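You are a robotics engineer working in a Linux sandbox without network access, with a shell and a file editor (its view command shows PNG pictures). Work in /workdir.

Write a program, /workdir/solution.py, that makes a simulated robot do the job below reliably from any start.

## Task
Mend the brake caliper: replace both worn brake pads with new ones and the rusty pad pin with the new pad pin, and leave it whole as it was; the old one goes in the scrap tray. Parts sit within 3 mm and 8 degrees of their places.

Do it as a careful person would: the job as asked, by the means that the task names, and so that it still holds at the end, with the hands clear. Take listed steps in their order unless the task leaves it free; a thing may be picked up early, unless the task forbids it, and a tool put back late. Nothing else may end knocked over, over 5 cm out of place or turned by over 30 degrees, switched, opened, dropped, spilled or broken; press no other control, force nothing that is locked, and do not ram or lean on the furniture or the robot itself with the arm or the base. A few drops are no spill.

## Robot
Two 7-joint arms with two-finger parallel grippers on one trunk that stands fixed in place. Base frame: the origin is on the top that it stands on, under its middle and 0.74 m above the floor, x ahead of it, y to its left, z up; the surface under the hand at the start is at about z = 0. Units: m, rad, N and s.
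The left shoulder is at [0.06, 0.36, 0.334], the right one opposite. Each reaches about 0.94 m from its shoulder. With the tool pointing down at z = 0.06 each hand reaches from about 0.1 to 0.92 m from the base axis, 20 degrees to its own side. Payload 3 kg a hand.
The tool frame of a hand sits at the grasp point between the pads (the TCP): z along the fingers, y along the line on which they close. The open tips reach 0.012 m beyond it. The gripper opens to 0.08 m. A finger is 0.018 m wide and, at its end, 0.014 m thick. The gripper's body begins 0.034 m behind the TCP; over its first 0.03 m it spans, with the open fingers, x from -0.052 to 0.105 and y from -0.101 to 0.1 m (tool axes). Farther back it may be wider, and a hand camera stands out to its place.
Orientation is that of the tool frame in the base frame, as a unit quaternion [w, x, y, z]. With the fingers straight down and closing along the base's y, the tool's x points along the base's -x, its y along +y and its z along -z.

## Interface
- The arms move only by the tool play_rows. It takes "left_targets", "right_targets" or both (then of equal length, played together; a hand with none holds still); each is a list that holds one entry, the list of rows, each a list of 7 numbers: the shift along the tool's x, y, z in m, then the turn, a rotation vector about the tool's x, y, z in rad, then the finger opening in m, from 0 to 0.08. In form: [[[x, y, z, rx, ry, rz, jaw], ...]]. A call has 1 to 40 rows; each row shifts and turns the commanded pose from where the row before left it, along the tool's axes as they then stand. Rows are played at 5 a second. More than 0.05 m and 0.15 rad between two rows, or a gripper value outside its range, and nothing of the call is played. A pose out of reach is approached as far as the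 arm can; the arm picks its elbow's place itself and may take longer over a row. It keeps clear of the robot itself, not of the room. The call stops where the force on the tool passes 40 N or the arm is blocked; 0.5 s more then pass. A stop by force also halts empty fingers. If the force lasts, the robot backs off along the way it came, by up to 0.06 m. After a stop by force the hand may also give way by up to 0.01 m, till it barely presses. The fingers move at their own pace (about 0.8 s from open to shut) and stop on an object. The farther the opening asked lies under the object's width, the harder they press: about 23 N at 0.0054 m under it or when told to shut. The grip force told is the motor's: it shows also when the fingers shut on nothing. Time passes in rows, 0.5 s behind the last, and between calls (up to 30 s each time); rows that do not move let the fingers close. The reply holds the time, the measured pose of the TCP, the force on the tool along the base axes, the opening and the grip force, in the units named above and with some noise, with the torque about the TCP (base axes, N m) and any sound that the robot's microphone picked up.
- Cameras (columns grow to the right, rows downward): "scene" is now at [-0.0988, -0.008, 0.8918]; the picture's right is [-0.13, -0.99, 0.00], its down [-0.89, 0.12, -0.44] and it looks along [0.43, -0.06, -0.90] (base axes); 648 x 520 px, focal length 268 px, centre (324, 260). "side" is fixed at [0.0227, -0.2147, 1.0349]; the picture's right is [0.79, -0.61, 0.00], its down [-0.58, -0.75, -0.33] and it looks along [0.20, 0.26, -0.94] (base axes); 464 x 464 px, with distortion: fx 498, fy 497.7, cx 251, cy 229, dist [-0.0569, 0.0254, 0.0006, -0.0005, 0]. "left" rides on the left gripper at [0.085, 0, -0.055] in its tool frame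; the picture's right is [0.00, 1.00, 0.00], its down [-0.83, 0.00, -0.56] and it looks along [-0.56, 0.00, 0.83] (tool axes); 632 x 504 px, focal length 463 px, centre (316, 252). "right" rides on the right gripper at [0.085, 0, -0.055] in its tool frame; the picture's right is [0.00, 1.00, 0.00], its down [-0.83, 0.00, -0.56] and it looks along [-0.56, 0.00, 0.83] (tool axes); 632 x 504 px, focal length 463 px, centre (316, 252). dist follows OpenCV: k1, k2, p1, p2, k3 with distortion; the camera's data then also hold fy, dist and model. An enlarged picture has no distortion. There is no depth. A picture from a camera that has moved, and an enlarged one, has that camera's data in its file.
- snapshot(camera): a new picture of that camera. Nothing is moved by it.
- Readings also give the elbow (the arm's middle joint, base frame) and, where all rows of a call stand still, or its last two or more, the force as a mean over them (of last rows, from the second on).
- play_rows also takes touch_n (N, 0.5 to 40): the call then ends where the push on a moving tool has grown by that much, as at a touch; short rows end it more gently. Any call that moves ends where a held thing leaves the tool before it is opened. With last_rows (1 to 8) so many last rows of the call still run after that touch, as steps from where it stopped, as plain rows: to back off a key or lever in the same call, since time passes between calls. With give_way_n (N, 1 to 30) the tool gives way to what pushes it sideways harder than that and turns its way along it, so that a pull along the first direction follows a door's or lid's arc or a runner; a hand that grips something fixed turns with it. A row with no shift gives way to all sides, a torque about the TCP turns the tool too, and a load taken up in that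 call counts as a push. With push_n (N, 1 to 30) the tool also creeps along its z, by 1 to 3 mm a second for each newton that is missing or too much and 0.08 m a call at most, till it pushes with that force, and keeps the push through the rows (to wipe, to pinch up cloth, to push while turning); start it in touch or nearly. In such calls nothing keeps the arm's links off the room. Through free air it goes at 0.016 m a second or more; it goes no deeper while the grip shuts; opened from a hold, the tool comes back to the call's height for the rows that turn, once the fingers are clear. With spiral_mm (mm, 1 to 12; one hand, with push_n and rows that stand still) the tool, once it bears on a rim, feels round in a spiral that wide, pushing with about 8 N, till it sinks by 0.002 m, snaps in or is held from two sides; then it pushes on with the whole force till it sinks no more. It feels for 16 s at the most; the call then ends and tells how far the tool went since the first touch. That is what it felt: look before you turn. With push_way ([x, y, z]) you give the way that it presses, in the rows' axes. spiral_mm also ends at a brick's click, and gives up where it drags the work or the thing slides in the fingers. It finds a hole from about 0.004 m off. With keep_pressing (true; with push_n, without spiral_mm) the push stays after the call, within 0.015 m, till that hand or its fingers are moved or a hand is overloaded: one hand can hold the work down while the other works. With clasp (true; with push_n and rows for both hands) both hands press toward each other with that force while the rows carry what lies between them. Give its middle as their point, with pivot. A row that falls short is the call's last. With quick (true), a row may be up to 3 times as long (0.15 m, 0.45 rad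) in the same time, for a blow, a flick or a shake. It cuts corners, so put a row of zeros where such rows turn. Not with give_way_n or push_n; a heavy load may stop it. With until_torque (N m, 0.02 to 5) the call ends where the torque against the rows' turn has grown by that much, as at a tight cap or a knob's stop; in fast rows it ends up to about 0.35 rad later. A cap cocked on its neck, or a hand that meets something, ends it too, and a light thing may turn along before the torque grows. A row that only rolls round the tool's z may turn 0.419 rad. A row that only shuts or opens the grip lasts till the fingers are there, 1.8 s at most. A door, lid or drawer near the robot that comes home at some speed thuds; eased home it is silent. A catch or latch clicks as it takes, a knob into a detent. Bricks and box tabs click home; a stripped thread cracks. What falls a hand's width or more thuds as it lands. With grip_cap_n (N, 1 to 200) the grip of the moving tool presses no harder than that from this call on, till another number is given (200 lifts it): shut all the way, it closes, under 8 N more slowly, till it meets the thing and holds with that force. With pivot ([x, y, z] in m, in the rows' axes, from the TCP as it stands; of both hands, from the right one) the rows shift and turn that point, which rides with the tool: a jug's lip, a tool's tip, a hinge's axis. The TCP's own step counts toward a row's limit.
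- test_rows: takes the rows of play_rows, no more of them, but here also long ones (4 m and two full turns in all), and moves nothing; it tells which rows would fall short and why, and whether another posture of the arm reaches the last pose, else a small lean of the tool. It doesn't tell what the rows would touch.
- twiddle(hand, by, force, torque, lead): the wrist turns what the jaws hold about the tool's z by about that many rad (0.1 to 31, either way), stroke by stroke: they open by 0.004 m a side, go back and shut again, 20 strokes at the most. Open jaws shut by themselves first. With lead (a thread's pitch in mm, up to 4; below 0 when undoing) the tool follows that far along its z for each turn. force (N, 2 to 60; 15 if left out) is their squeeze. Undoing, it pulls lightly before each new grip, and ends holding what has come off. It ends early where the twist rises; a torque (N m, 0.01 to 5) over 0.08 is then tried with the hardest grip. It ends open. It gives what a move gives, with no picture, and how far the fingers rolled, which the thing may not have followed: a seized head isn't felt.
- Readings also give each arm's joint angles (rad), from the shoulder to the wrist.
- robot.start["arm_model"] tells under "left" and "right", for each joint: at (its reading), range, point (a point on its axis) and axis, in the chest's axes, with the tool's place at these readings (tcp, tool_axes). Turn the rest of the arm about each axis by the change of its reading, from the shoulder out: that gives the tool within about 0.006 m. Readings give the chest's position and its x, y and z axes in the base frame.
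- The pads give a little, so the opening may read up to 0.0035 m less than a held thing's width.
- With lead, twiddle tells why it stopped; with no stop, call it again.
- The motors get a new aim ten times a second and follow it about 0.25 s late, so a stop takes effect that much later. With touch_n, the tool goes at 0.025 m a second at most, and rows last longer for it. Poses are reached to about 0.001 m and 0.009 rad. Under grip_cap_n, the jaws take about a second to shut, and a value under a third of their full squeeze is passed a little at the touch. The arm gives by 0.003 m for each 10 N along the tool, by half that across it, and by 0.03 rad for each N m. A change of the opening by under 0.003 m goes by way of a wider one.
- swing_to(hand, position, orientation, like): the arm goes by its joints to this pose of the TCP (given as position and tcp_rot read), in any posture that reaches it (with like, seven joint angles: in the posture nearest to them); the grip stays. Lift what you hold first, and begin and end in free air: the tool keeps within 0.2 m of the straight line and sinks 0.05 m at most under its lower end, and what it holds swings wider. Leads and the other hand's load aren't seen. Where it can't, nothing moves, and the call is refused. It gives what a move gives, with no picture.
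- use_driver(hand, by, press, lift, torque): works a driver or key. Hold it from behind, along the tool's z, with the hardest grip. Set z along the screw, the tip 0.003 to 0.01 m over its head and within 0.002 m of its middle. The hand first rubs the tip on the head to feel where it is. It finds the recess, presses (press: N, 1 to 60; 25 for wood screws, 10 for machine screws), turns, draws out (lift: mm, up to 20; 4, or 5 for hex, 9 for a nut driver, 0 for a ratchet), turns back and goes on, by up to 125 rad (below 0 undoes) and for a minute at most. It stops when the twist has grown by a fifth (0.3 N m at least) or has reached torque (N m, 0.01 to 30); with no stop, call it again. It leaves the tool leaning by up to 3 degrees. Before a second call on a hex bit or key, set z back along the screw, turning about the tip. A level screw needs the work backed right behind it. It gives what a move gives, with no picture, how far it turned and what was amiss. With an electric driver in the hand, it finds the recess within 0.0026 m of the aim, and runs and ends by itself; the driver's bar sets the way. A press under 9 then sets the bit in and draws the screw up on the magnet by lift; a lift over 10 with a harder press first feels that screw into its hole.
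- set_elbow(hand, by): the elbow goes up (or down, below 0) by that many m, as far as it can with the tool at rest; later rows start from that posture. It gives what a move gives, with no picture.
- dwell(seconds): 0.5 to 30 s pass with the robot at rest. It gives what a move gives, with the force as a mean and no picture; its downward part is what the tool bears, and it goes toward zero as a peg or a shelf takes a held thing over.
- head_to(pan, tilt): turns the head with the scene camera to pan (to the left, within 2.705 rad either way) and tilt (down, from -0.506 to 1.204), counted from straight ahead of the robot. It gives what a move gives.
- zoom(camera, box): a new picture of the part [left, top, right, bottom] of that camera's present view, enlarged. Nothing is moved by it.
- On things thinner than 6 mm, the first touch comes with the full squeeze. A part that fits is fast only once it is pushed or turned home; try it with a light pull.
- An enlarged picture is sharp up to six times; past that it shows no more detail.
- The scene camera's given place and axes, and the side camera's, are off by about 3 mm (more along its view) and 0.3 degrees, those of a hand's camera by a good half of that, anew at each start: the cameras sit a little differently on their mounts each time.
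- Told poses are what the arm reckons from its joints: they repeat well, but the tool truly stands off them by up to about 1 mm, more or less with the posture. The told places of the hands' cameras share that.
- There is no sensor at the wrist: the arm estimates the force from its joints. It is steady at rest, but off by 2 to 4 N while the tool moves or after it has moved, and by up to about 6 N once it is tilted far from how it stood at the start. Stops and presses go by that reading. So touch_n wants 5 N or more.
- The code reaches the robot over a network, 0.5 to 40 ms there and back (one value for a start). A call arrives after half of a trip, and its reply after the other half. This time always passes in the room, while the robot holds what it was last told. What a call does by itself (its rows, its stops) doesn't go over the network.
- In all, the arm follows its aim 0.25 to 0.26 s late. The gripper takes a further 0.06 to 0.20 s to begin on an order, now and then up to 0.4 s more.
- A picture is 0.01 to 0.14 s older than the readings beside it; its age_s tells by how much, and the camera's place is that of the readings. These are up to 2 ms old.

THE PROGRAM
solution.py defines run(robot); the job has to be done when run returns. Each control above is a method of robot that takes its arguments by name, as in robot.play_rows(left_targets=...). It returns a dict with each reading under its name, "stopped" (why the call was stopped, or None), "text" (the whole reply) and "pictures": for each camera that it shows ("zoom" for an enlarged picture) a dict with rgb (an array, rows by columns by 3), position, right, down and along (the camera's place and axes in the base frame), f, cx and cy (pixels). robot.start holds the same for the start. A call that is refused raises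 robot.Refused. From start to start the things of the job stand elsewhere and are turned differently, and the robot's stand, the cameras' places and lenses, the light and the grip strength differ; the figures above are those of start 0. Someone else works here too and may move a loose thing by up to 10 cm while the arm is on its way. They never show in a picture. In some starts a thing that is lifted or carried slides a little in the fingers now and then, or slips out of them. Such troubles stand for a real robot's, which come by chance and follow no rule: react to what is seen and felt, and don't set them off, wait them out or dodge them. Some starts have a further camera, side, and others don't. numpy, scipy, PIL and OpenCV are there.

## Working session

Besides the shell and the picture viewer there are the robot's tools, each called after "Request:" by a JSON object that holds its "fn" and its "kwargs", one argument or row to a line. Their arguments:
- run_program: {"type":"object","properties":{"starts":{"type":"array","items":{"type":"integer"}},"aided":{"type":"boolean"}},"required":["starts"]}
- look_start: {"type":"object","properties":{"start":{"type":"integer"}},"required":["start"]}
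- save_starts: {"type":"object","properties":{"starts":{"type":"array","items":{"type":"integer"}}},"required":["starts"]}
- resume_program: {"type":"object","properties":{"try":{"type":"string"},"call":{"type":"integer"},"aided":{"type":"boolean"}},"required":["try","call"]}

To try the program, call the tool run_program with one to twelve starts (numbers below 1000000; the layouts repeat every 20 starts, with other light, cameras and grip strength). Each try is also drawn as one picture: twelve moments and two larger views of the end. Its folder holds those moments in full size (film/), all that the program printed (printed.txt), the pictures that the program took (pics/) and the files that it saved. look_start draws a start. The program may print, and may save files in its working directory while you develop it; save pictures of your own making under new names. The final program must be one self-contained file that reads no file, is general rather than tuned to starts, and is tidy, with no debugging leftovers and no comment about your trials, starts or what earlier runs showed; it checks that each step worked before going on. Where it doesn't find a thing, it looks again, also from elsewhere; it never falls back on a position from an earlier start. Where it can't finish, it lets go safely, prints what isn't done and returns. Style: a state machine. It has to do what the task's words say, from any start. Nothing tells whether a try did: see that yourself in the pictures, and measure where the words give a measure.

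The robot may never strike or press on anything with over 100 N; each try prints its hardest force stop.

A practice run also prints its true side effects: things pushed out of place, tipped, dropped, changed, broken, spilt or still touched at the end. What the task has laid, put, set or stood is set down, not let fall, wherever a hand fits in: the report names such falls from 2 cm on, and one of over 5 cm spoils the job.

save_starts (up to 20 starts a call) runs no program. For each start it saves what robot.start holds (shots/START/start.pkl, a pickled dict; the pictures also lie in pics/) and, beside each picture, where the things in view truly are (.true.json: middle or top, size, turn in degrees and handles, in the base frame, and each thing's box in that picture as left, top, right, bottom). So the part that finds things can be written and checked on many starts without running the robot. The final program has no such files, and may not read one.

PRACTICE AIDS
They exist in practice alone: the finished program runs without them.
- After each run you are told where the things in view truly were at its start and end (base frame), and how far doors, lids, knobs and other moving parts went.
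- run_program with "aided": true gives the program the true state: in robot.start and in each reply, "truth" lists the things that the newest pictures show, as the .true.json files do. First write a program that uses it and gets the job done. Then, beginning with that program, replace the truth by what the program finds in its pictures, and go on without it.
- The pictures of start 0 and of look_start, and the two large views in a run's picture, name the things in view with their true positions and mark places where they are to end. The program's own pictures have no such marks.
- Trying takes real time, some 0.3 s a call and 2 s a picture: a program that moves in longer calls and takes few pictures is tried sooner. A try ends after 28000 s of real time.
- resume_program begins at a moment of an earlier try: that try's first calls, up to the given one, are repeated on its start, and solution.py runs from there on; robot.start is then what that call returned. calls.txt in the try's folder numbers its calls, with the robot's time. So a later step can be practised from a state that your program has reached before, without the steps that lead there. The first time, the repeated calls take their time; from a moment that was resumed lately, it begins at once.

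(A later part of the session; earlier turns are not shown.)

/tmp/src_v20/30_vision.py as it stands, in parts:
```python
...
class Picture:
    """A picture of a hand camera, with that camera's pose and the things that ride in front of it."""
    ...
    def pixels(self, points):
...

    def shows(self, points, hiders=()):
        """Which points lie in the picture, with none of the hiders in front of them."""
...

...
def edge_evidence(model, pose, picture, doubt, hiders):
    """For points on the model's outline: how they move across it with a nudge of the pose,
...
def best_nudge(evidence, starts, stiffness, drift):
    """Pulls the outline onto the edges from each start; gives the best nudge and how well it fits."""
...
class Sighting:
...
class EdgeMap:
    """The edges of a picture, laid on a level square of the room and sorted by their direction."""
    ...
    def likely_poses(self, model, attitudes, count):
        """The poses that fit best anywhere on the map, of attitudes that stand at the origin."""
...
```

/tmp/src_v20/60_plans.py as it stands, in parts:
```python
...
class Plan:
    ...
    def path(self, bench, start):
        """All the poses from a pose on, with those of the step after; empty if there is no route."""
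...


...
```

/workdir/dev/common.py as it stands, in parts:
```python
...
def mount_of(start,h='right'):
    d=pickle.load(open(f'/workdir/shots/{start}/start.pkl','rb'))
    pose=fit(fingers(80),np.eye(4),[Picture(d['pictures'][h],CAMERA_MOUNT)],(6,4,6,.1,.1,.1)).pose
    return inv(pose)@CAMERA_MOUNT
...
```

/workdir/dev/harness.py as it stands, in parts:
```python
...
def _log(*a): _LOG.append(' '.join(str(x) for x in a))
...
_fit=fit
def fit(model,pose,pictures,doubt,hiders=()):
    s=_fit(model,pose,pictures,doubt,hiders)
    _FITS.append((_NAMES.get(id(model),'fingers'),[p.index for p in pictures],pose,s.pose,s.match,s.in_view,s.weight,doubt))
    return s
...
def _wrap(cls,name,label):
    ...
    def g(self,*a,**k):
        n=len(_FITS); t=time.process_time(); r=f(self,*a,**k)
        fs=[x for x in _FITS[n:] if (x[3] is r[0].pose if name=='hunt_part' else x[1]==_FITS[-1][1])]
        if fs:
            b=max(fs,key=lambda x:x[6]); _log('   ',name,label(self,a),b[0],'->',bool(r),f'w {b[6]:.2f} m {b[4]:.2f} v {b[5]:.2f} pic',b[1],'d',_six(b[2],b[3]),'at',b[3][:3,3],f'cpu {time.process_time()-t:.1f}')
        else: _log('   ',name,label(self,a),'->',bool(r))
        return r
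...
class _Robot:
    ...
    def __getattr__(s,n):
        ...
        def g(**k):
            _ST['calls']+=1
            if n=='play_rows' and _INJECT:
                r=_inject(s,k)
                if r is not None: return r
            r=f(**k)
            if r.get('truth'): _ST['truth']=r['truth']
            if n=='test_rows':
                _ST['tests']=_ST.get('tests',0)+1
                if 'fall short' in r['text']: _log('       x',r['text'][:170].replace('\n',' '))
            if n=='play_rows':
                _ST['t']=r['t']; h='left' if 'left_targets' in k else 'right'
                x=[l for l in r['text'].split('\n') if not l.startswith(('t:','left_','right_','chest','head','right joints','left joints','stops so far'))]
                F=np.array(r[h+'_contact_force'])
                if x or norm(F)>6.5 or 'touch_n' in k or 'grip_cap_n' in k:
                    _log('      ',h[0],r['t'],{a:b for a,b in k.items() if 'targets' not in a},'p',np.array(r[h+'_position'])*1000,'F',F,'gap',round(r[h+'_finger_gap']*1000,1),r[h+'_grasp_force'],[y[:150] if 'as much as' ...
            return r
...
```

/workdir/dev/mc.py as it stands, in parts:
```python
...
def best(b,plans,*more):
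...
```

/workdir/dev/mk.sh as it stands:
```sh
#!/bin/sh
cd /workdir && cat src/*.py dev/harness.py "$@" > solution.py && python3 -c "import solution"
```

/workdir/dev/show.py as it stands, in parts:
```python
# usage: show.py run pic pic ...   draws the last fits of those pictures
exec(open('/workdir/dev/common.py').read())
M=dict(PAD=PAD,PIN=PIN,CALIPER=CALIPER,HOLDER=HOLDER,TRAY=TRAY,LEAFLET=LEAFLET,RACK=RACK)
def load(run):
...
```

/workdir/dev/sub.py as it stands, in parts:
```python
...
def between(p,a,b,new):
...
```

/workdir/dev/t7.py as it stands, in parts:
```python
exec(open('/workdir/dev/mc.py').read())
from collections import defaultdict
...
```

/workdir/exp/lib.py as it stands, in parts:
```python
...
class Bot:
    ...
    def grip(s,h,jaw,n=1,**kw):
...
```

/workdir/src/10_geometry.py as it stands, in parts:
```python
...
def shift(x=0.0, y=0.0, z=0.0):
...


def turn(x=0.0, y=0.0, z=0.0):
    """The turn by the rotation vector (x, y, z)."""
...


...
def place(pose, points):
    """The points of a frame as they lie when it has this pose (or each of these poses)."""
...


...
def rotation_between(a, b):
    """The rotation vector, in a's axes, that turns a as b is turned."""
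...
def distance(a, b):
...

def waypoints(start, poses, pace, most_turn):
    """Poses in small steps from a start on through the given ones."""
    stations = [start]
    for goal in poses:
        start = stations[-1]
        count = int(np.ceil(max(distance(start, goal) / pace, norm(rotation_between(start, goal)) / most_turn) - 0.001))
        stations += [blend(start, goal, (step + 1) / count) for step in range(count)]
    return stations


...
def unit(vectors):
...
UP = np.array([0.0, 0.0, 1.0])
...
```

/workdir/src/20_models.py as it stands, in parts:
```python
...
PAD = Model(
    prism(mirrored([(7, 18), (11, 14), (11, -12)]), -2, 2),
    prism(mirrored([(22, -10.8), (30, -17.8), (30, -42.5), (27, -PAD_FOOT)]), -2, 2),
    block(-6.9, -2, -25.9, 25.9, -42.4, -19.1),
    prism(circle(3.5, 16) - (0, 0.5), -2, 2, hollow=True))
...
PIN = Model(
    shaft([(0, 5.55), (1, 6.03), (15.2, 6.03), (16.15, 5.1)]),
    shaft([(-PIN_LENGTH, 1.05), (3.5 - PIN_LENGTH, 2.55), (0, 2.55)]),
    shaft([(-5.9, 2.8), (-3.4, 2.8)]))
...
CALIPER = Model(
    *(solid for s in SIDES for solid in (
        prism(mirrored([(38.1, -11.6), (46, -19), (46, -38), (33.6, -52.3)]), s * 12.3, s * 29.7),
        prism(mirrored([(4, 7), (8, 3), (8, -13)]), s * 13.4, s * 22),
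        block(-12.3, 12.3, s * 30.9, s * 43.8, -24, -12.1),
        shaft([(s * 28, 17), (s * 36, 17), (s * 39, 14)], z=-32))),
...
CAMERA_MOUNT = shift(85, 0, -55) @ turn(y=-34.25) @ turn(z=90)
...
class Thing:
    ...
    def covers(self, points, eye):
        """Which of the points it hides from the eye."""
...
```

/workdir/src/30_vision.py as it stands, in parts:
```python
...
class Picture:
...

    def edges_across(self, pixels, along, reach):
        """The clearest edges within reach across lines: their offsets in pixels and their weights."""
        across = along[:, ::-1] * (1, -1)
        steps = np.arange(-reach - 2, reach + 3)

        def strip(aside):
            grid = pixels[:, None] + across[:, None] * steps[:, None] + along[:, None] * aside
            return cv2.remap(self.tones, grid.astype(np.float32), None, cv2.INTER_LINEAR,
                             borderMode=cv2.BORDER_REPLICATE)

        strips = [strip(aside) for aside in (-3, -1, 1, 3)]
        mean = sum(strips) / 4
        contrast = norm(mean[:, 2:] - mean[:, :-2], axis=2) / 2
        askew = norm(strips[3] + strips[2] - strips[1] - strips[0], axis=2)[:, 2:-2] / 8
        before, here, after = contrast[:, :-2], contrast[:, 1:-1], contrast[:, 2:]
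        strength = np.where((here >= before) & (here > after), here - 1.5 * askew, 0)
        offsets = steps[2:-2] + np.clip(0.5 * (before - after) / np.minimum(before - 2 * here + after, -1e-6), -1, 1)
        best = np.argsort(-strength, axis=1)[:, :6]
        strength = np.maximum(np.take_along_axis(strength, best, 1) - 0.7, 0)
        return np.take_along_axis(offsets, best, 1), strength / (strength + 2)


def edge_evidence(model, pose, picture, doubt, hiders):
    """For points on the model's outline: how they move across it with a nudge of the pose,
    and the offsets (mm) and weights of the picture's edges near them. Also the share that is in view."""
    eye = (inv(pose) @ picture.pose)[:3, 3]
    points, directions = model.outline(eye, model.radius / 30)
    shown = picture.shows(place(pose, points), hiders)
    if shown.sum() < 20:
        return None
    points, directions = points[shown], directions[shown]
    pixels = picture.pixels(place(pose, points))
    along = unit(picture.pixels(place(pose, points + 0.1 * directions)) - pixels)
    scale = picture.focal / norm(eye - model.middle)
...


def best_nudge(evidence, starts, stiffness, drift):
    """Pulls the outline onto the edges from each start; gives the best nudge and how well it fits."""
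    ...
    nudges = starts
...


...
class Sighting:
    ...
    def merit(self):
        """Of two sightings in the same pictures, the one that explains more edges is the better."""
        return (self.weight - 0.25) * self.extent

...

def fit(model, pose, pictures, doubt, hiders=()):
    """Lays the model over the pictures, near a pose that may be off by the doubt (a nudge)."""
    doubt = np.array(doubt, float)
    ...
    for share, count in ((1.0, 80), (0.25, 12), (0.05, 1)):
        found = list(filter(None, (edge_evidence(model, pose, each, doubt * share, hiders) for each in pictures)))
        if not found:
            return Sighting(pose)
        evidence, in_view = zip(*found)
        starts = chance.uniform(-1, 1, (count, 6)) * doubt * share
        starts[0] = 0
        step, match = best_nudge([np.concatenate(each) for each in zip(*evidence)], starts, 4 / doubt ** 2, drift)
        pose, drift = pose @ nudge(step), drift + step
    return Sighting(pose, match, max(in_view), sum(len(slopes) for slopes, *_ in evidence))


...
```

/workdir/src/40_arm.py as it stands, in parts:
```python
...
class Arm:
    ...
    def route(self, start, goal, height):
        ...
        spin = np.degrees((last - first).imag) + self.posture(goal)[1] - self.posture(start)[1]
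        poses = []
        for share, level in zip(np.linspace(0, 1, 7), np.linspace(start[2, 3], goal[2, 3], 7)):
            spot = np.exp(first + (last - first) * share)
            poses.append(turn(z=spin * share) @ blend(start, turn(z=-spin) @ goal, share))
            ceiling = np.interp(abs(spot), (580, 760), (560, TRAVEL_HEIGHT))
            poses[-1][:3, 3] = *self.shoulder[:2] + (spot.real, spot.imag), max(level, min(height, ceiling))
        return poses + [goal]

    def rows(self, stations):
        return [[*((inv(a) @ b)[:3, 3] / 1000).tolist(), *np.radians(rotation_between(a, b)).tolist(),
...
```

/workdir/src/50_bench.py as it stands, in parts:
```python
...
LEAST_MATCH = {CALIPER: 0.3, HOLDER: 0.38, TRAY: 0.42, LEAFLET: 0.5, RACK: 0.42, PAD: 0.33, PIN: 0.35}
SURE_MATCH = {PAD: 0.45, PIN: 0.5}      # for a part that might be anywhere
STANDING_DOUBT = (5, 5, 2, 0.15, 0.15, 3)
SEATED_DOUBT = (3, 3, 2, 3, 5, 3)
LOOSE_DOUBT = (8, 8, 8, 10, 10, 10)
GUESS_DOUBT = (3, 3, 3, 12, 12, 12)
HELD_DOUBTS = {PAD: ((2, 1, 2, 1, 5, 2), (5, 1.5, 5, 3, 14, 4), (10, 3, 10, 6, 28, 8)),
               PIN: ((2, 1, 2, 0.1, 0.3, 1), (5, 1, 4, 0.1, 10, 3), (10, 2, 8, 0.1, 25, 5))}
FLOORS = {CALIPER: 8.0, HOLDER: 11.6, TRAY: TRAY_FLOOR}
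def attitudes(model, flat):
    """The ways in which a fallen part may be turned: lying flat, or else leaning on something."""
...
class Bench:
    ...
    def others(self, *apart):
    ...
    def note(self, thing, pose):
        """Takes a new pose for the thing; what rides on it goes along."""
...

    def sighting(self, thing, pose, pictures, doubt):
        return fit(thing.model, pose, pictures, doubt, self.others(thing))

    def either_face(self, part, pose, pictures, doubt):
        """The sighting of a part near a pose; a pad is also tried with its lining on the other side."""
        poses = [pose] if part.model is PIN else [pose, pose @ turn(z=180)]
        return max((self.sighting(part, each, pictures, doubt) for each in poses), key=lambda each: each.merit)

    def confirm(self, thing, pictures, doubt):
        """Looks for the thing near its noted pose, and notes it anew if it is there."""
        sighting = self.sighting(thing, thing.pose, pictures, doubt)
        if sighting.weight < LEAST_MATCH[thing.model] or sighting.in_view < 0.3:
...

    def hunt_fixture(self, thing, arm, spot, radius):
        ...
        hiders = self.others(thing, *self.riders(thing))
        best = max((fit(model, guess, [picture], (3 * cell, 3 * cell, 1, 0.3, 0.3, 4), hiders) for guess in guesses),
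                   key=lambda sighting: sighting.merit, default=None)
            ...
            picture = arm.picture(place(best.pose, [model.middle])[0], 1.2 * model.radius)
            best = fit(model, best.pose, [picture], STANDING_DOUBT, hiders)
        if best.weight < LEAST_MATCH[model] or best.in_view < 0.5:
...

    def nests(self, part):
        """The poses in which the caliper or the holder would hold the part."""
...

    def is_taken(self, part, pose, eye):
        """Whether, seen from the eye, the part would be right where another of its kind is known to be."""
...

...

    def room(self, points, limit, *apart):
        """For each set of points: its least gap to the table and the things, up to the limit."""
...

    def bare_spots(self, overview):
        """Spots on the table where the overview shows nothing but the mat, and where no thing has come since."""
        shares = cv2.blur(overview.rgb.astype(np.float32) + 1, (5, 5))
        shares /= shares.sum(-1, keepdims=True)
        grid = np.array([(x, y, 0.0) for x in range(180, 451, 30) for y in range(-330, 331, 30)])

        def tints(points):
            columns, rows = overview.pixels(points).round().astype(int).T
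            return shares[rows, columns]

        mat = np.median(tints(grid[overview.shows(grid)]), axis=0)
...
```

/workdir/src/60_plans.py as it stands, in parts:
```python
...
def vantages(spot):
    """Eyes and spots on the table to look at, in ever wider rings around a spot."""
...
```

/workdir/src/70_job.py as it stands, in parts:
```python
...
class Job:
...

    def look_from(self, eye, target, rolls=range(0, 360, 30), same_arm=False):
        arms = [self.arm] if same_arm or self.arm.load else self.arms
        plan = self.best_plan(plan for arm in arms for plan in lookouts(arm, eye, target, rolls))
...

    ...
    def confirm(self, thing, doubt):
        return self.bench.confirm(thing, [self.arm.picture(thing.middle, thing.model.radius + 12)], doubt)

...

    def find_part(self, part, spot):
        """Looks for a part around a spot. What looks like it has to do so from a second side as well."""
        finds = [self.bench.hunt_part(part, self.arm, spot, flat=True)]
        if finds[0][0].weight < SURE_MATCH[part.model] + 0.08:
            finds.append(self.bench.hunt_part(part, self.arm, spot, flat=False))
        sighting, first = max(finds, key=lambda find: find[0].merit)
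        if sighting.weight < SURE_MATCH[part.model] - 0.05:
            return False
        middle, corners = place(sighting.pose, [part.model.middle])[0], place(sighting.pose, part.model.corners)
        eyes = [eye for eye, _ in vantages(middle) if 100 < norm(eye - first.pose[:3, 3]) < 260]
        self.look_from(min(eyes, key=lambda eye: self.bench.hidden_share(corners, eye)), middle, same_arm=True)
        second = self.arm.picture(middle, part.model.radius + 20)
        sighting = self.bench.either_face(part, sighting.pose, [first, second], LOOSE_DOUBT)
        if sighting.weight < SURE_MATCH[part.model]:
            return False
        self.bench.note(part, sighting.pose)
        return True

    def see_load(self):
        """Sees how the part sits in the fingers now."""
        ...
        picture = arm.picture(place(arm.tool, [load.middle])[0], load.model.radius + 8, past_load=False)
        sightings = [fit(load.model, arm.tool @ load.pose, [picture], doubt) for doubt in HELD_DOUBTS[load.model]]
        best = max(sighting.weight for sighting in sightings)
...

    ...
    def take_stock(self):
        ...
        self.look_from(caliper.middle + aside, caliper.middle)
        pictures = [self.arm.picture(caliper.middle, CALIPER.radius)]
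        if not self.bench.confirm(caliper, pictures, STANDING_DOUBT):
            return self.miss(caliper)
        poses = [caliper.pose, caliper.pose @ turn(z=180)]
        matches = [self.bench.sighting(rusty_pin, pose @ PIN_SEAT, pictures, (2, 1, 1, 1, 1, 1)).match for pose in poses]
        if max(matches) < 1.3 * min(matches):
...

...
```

```bash
cd /workdir && cat > /tmp/e6.py <<'EOF'
import sys; sys.path.insert(0,'/workdir/dev'); from sub import *
between(B,'    def is_taken(','    def room(','''    def settled(self, part, pose, way, play):
        """The pose, slid along a way within some play until the part rests on something; None if it cannot."""
        poses = np.array([shift(*unit(way) * length) @ pose for length in sorted(np.arange(-play, play, 0.5), key=abs)])
        gaps = self.room(place(poses, part.model.skin), 3, part)
        possible = (np.abs(gaps) < 2.5) & (self.room(place(poses, part.model.cores), 3, part) > 0)
        misfits = np.where(possible, np.abs(gaps) + 0.05 * np.arange(len(poses)), np.inf)
        return poses[misfits.argmin()] if possible.any() else None

    def could_be(self, part, sighting, picture, play):
        """Whether a sighting shows enough, has the part's colour, and is in a pose in which it can lie."""
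        model, pose = part.model, sighting.pose
        marks = place(pose, (model.bodies[0].rings.reshape(-1, 3) + model.cores[0]) / 2)
        marks = marks[picture.shows(marks, self.others(part))]
        if len(marks):
            red, green, _ = picture.colours(marks).T
            if (np.median(green / red) < RUST_HUE) == bool(part.seats):
                return False
        sight = picture.pose[:3, 3] - place(pose, [model.middle])[0]
        return sighting.in_view > 0.35 and self.settled(part, pose, sight, play) is not None

    def examine(self, part, arm, pose):
        """The sighting of a part near a pose, in an enlarged picture; None if it is not there."""
        picture = arm.picture(place(pose, [part.model.middle])[0], part.model.radius + 12)
        poses = [pose] if part.model is PIN else [pose, pose @ turn(z=180)]
        sightings = [self.sighting(part, each, picture, doubt) for each in poses for doubt in (GUESS_DOUBT, LOOSE_DOUBT)]
        return max((each for each in sightings
                    if each.weight > SURE_MATCH[part.model] and self.could_be(part, each, picture, 8)),
                   key=lambda each: each.merit, default=None)

    def hunt_part(self, part, arm, spot, flat):
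        """Sightings of a part around a spot, the best first."""
        model, picture = part.model, arm.picture(spot, 230)
        guesses = self.nests(part)
        for middle, radius in ((spot + 8 * UP, 230), (self.caliper.pose[:3, 3], 80)):
            poses = [model.resting(attitude, middle[2]) for attitude in attitudes(model, flat)]
            guesses += EdgeMap(picture, middle + 6 * UP, radius, 0.9).likely_poses(model, poses, radius // 6)
        sightings = [self.sighting(part, guess, picture, GUESS_DOUBT) for guess in guesses]
        likely = (each.pose for each in sorted(sightings, key=lambda each: -each.merit)
                  if self.could_be(part, each, picture, 20))
        sightings = [self.examine(part, arm, pose) for pose in distinct(likely, 4, 5)]
        return sorted(filter(None, sightings), key=lambda each: -each.merit)

    def hidden_share(self, points, eye):
        return np.mean(np.any([thing.covers(points, eye) for thing in self.others()], axis=0))

    def grounded(self, part):
        """The pose of a part that lies about on the table or a floor, set right down on that."""
        bearer = self.bearer(part)
        resting = part.model.resting(part.pose, FLOORS[bearer.model] if bearer else 0)
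        return resting if distance(resting, part.pose) < 2.5 else part.pose

''')
sub(B,('''SURE_MATCH = {PAD: 0.45, PIN: 0.5}      # for a part that might be anywhere
''','''SURE_MATCH = {PAD: 0.42, PIN: 0.47}     # for a part that might be anywhere
RUST_HUE = 0.78                         # green over red is less than this on rust, more on new metal
'''),
('''    def either_face(self, part, pose, pictures, doubt):
        """The sighting of a part near a pose; a pad is also tried with its lining on the other side."""
        poses = [pose] if part.model is PIN else [pose, pose @ turn(z=180)]
        return max((self.sighting(part, each, pictures, doubt) for each in poses), key=lambda each: each.merit)

''',''),
('''    def sighting(self, thing, pose, pictures, doubt):
        return fit(thing.model, pose, pictures, doubt''','''    def sighting(self, thing, pose, picture, doubt):
        return fit(thing.model, pose, picture, doubt'''),
('def confirm(self, thing, pictures, doubt)','def confirm(self, thing, picture, doubt)'),
('self.sighting(thing, thing.pose, pictures, doubt)','self.sighting(thing, thing.pose, picture, doubt)'),
('fit(model, guess, [picture],','fit(model, guess, picture,'),
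('fit(model, best.pose, [picture],','fit(model, best.pose, picture,'),
('''        shares = cv2.blur(overview.rgb.astype(np.float32) + 1, (5, 5))
        shares /= shares.sum(-1, keepdims=True)
''',''),
('''            columns, rows = overview.pixels(points).round().astype(int).T
            return shares[rows, columns]
''','''            colours = overview.colours(points)
            return colours / colours.sum(-1, keepdims=True)
'''))
sub(V,('''    def edges_across(''','''    def colours(self, points):
        """The mean colours around points that the picture shows."""
        return np.array([self.rgb[row - 2:row + 3, column - 2:column + 3].mean((0, 1)) + 1
                         for column, row in self.pixels(points).round().astype(int)])

    def edges_across('''),
('''def fit(model, pose, pictures, doubt, hiders=()):
    """Lays the model over the pictures,''','''def fit(model, pose, picture, doubt, hiders=()):
    """Lays the model over the picture,'''),
('''        found = list(filter(None, (edge_evidence(model, pose, each, doubt * share, hiders) for each in pictures)))
        if not found:
            return Sighting(pose)
        evidence, in_view = zip(*found)
''','''        evidence, in_view = edge_evidence(model, pose, picture, doubt * share, hiders)
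        if not evidence:
            return Sighting(pose)
'''),
('best_nudge([np.concatenate(each) for each in zip(*evidence)], starts','best_nudge(evidence, starts'),
('max(in_view), sum(len(slopes) for slopes, *_ in evidence))','in_view, len(evidence[0]))'),
('''    if shown.sum() < 20:
        return None
''','''    if shown.sum() < 20:
        return None, 0.0
'''),
('in the same pictures,','in the same picture,'),
('''        poses = []
        for _, x, y, pose in sorted(found, key=lambda entry: -entry[0]):
            pose = shift(x, y) @ pose
            if all(distance(pose, other) > 6 * self.cell or norm(rotation_between(pose, other)) > 20 for other in poses):
                poses.append(pose)
                if len(poses) == count:
                    break
        return poses
''','''        found.sort(key=lambda entry: -entry[0])
        return distinct((shift(x, y) @ pose for _, x, y, pose in found), 6 * self.cell, count)
'''))
sub(G,('''def waypoints(''','''def distinct(poses, apart, count):
    """The first few of the poses, without those that nearly repeat an earlier one."""
    kept = []
    for pose in poses:
        if all(distance(pose, other) > apart or norm(rotation_between(pose, other)) > 20 for other in kept):
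            kept.append(pose)
            if len(kept) == count:
                break
    return kept


def waypoints('''))
between(J,'    def find_part(','    def see_load(','''    def find_part(self, part, spot):
        """Looks for a part around a spot. What looks like it has to do so from a second side as well."""
        bench, first_eye = self.bench, (self.arm.tool @ self.arm.mount)[:3, 3]
        sightings = bench.hunt_part(part, self.arm, spot, flat=True)
        if not sightings or sightings[0].weight < SURE_MATCH[part.model] + 0.12:
            sightings += bench.hunt_part(part, self.arm, spot, flat=False)
        for pose in distinct((each.pose for each in sorted(sightings, key=lambda each: -each.merit)), 10, 2):
            middle, corners = place(pose, [part.model.middle])[0], place(pose, part.model.corners)
            eyes = [eye - 70 * UP for eye, _ in vantages(middle) if norm(eye - first_eye) > 90]
            eye = min(eyes, key=lambda eye: bench.hidden_share(corners, eye) + norm(eye - middle) / 500)
            self.look_from(eye, middle)
            sighting = bench.examine(part, self.arm, pose)
            if sighting:
                bench.note(part, sighting.pose)
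                return True
        return False

''')
sub(J,('[self.arm.picture(thing.middle, thing.model.radius + 12)]','self.arm.picture(thing.middle, thing.model.radius + 12)'),
('arm.tool @ load.pose, [picture], doubt) for doubt in HELD_DOUBTS[load.model]]','arm.tool @ load.pose, picture, doubt)\n                     for doubt in HELD_DOUBTS[load.model] + (() if self.plan.grip.cost < 4 else (GUESS_DOUBT,))]'),
('pictures = [self.arm.picture(caliper.middle, CALIPER.radius)]','picture = self.arm.picture(caliper.middle, CALIPER.radius)'),
('confirm(caliper, pictures, STANDING','confirm(caliper, picture, STANDING'),
('PIN_SEAT, pictures, (2','PIN_SEAT, picture, (2'),
(', same_arm=False):\n        arms = [self.arm] if same_arm or self.arm.load','):\n        arms = [self.arm] if self.arm.load'))
sub(H,('''def fit(model,pose,pictures,doubt,hiders=()):
    s=_fit(model,pose,pictures,doubt,hiders)''','''def fit(model,pose,picture,doubt,hiders=()):
    s=_fit(model,pose,picture,doubt,hiders); pictures=[picture]'''),
("(x[3] is r[0].pose if name=='hunt_part' else x[1]==_FITS[-1][1])","(r and x[3] is r[0].pose if name=='hunt_part' else x[1]==_FITS[-1][1])"),
("""            if n=='play_rows':
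                _ST['t']""","""            if n=='swing_to':
                d=np.array(r[k['hand']+'_joint angles'])-k['like']
                if np.abs(d).max()>0.25 or r['stopped']: _log('       swing',k['hand'],k['like'][0],'off',d,r['stopped'])
            if n=='play_rows':
                _ST['t']"""),
("or 'grip_cap_n' in k:","or ('grip_cap_n' in k and _ST.get('state') not in ('draw_out','survey')):"))
sub('/workdir/dev/common.py',("[Picture(d['pictures'][h],CAMERA_MOUNT)]","Picture(d['pictures'][h],CAMERA_MOUNT)"))
EOF
python3 /tmp/e6.py && dev/mk.sh
```

```text
(no output)
```

Request:
{"fn": "run_program", "kwargs": {
  "starts": [1,10,11],
  "aided": true
}}

```text
start 1: the program ran to its end; ended at 2 s after 3 calls; force stops 0; side effects: none; picture: runs/028_start1/film.png
truly, at the start (base frame, m): new brake pad middle [0.185, -0.202, 0.044], turned -71.0 degrees; new brake pad middle [0.169, -0.154, 0.044], turned -71.0 degrees; new pad pin middle [0.118, -0.199, 0.027], turned 54.0 degrees; worn brake pad middle [0.283, -0.097, 0.168], turned -105.0 degrees; worn brake pad middle [0.287, -0.083, 0.168], turned 75.0 degrees; rusty pad pin middle [0.283, -0.096, 0.181], turned -105.0 degrees; scrap tray top [0.319, 0.064, 0.004], turned -88.0 degrees; brake leaflet middle [0.566, -0.204, 0.133], turned -102.0 degrees; scrap tray middle [0.319, 0.064, 0.015], turned -88.0 degrees
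truly, at the end (base frame, m): new brake pad middle [0.185, -0.202, 0.044], turned -71.0 degrees; new brake pad middle [0.169, -0.154, 0.044], turned -71.0 degrees; new pad pin middle [0.118, -0.199, 0.027], turned 54.0 degrees; worn brake pad middle [0.283, -0.097, 0.168], turned -105.0 degrees; worn brake pad middle [0.287, -0.083, 0.168], turned 75.0 degrees; rusty pad pin middle [0.283, -0.096, 0.181], turned -105.0 degrees; scrap tray top [0.319, 0.064, 0.004], turned -88.0 degrees; brake leaflet middle [0.566, -0.204, 0.133], turned -102.0 degrees; scrap tray middle [0.319, 0.064, 0.015], turned -88.0 degrees
Traceback (most recent call last):
  File "solution.py", line 1921, in run
    try: job.run()
         ~~~~~~~^^
  File "solution.py", line 1442, in run
    state = getattr(self, state.name.lower())()
  File "solution.py", line 1885, in g
    return f(self)
  File "solution.py", line 1589, in survey
    arm.calibrate()
    ~~~~~~~~~~~~~^^
  File "solution.py", line 1862, in g
    n=len(_FITS); t=time.process_time(); r=f(self,*a,**k)
                                           ~^^^^^^^^^^^^^
  File "solution.py", line 904, in calibrate
    sighting = fit(fingers(self.gap), self.tool, [picture], (7, 5, 7, 0.1, 0.1, 0.1))
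  File "solution.py", line 1852, in fit
    s=_fit(model,pose,picture,doubt,hiders); pictures=[picture]
  File "solution.py", line 562, in fit
    evidence, in_view = edge_evidence(model, pose, picture, doubt * share, hiders)
                        ~~~~~~~~~~~~~^^^^^^^^^^^^^^^^^^^^^^^^^^^^^^^^^^^^^^^^^^^^^
  File "solution.py", line 504, in edge_evidence
    eye = (inv(pose) @ picture.pose)[:3, 3]
                       ^^^^^^^^^^^^
AttributeError: 'list' object has no attribute 'pose'

start 10: the program ran to its end; ended at 2 s after 3 calls; force stops 0; side effects: none; picture: runs/028_start10/film.png
truly, at the start (base frame, m): new brake pad middle [0.312, -0.253, 0.044], turned -111.0 degrees; new brake pad middle [0.329, -0.207, 0.044], turned -111.0 degrees; new pad pin middle [0.261, -0.209, 0.027], turned 15.0 degrees; worn brake pad middle [0.283, -0.047, 0.168], turned -105.0 degrees; worn brake pad middle [0.287, -0.033, 0.168], turned 75.0 degrees; rusty pad pin middle [0.283, -0.046, 0.181], turned -105.0 degrees; scrap tray top [0.237, 0.166, 0.004], turned -114.0 degrees; pad holder middle [0.297, -0.221, 0.014], turned -111.0 degrees; brake leaflet middle [0.599, -0.121, 0.133], turned -87.0 degrees
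truly, at the end (base frame, m): new brake pad middle [0.312, -0.253, 0.044], turned -111.0 degrees; new brake pad middle [0.329, -0.207, 0.044], turned -111.0 degrees; new pad pin middle [0.261, -0.209, 0.027], turned 15.0 degrees; worn brake pad middle [0.283, -0.047, 0.168], turned -105.0 degrees; worn brake pad middle [0.287, -0.033, 0.168], turned 75.0 degrees; rusty pad pin middle [0.283, -0.046, 0.181], turned -105.0 degrees; scrap tray top [0.237, 0.166, 0.004], turned -114.0 degrees; pad holder middle [0.297, -0.221, 0.014], turned -111.0 degrees; brake leaflet middle [0.599, -0.121, 0.133], turned -87.0 degrees
Traceback (most recent call last):
  File "solution.py", line 1921, in run
    try: job.run()
         ~~~~~~~^^
  File "solution.py", line 1442, in run
    state = getattr(self, state.name.lower())()
  File "solution.py", line 1885, in g
    return f(self)
  File "solution.py", line 1589, in survey
    arm.calibrate()
    ~~~~~~~~~~~~~^^
  File "solution.py", line 1862, in g
    n=len(_FITS); t=time.process_time(); r=f(self,*a,**k)
                                           ~^^^^^^^^^^^^^
  File "solution.py", line 904, in calibrate
    sighting = fit(fingers(self.gap), self.tool, [picture], (7, 5, 7, 0.1, 0.1, 0.1))
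  File "solution.py", line 1852, in fit
    s=_fit(model,pose,picture,doubt,hiders); pictures=[picture]
  File "solution.py", line 562, in fit
    evidence, in_view = edge_evidence(model, pose, picture, doubt * share, hiders)
                        ~~~~~~~~~~~~~^^^^^^^^^^^^^^^^^^^^^^^^^^^^^^^^^^^^^^^^^^^^^
  File "solution.py", line 504, in edge_evidence
    eye = (inv(pose) @ picture.pose)[:3, 3]
                       ^^^^^^^^^^^^
AttributeError: 'list' object has no attribute 'pose'

start 11: the program ran to its end; ended at 2 s after 3 calls; force stops 0; side effects: none; picture: runs/028_start11/film.png
truly, at the start (base frame, m): new brake pad middle [0.168, -0.064, 0.044], turned -105.0 degrees; new brake pad middle [0.181, -0.016, 0.044], turned -105.0 degrees; new pad pin middle [0.114, -0.026, 0.027], turned 21.0 degrees; worn brake pad middle [0.283, 0.053, 0.168], turned -105.0 degrees; worn brake pad middle [0.287, 0.067, 0.168], turned 75.0 degrees; rusty pad pin middle [0.283, 0.054, 0.181], turned -105.0 degrees; scrap tray top [0.192, 0.198, 0.004], turned -70.0 degrees; brake leaflet middle [0.481, -0.048, 0.133], turned -96.0 degrees
truly, at the end (base frame, m): new brake pad middle [0.168, -0.064, 0.044], turned -105.0 degrees; new brake pad middle [0.181, -0.016, 0.044], turned -105.0 degrees; new pad pin middle [0.114, -0.026, 0.027], turned 21.0 degrees; worn brake pad middle [0.283, 0.053, 0.168], turned -105.0 degrees; worn brake pad middle [0.287, 0.067, 0.168], turned 75.0 degrees; rusty pad pin middle [0.283, 0.054, 0.181], turned -105.0 degrees; scrap tray top [0.192, 0.198, 0.004], turned -70.0 degrees; brake leaflet middle [0.481, -0.048, 0.133], turned -96.0 degrees
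Traceback (most recent call last):
  File "solution.py", line 1921, in run
    try: job.run()
         ~~~~~~~^^
  File "solution.py", line 1442, in run
    state = getattr(self, state.name.lower())()
  File "solution.py", line 1885, in g
    return f(self)
  File "solution.py", line 1589, in survey
    arm.calibrate()
    ~~~~~~~~~~~~~^^
  File "solution.py", line 1862, in g
    n=len(_FITS); t=time.process_time(); r=f(self,*a,**k)
                                           ~^^^^^^^^^^^^^
  File "solution.py", line 904, in calibrate
    sighting = fit(fingers(self.gap), self.tool, [picture], (7, 5, 7, 0.1, 0.1, 0.1))
  File "solution.py", line 1852, in fit
    s=_fit(model,pose,picture,doubt,hiders); pictures=[picture]
  File "solution.py", line 562, in fit
    evidence, in_view = edge_evidence(model, pose, picture, doubt * share, hiders)
                        ~~~~~~~~~~~~~^^^^^^^^^^^^^^^^^^^^^^^^^^^^^^^^^^^^^^^^^^^^^
  File "solution.py", line 504, in edge_evidence
    eye = (inv(pose) @ picture.pose)[:3, 3]
                       ^^^^^^^^^^^^
AttributeError: 'list' object has no attribute 'pose'
```

```bash
cd /workdir && grep -n "\[picture\]\|pictures" src/*.py dev/harness.py; wc -l src/*.py; cat dev/mk.sh
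```

```text
src/10_geometry.py:3:Things are found by laying their edge models over pictures of the hand cameras. The same models
src/40_arm.py:264:        lens = self.robot.start["pictures"][self.side]
src/40_arm.py:273:                return Picture(self.robot.zoom(camera=self.side, box=box)["pictures"]["zoom"], pose, foreground)
src/40_arm.py:274:        return Picture(self.robot.snapshot(camera=self.side)["pictures"][self.side], pose, foreground)
src/40_arm.py:283:            sighting = fit(fingers(self.gap), self.tool, [picture], (7, 5, 7, 0.1, 0.1, 0.1))
dev/harness.py:21:    s=_fit(model,pose,picture,doubt,hiders); pictures=[picture]
dev/harness.py:22:    _FITS.append((_NAMES.get(id(model),'fingers'),[p.index for p in pictures],pose,s.pose,s.match,s.in_view,s.weight,doubt))
dev/harness.py:60:        s.r=r; s.start=dict(r.start); s.Refused=r.Refused; s.start['pictures']=dict(s.start.get('pictures') or {})
dev/harness.py:62:            if h not in s.start['pictures']: s.start['pictures'][h]=r.snapshot(camera=h)['pictures'][h]
  245 src/10_geometry.py
  205 src/20_models.py
  171 src/30_vision.py
  287 src/40_arm.py
  201 src/50_bench.py
  277 src/60_plans.py
  445 src/70_job.py
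 1831 total
#!/bin/sh
cd /workdir && cat src/*.py dev/harness.py "$@" > solution.py && python3 -c "import solution"
```

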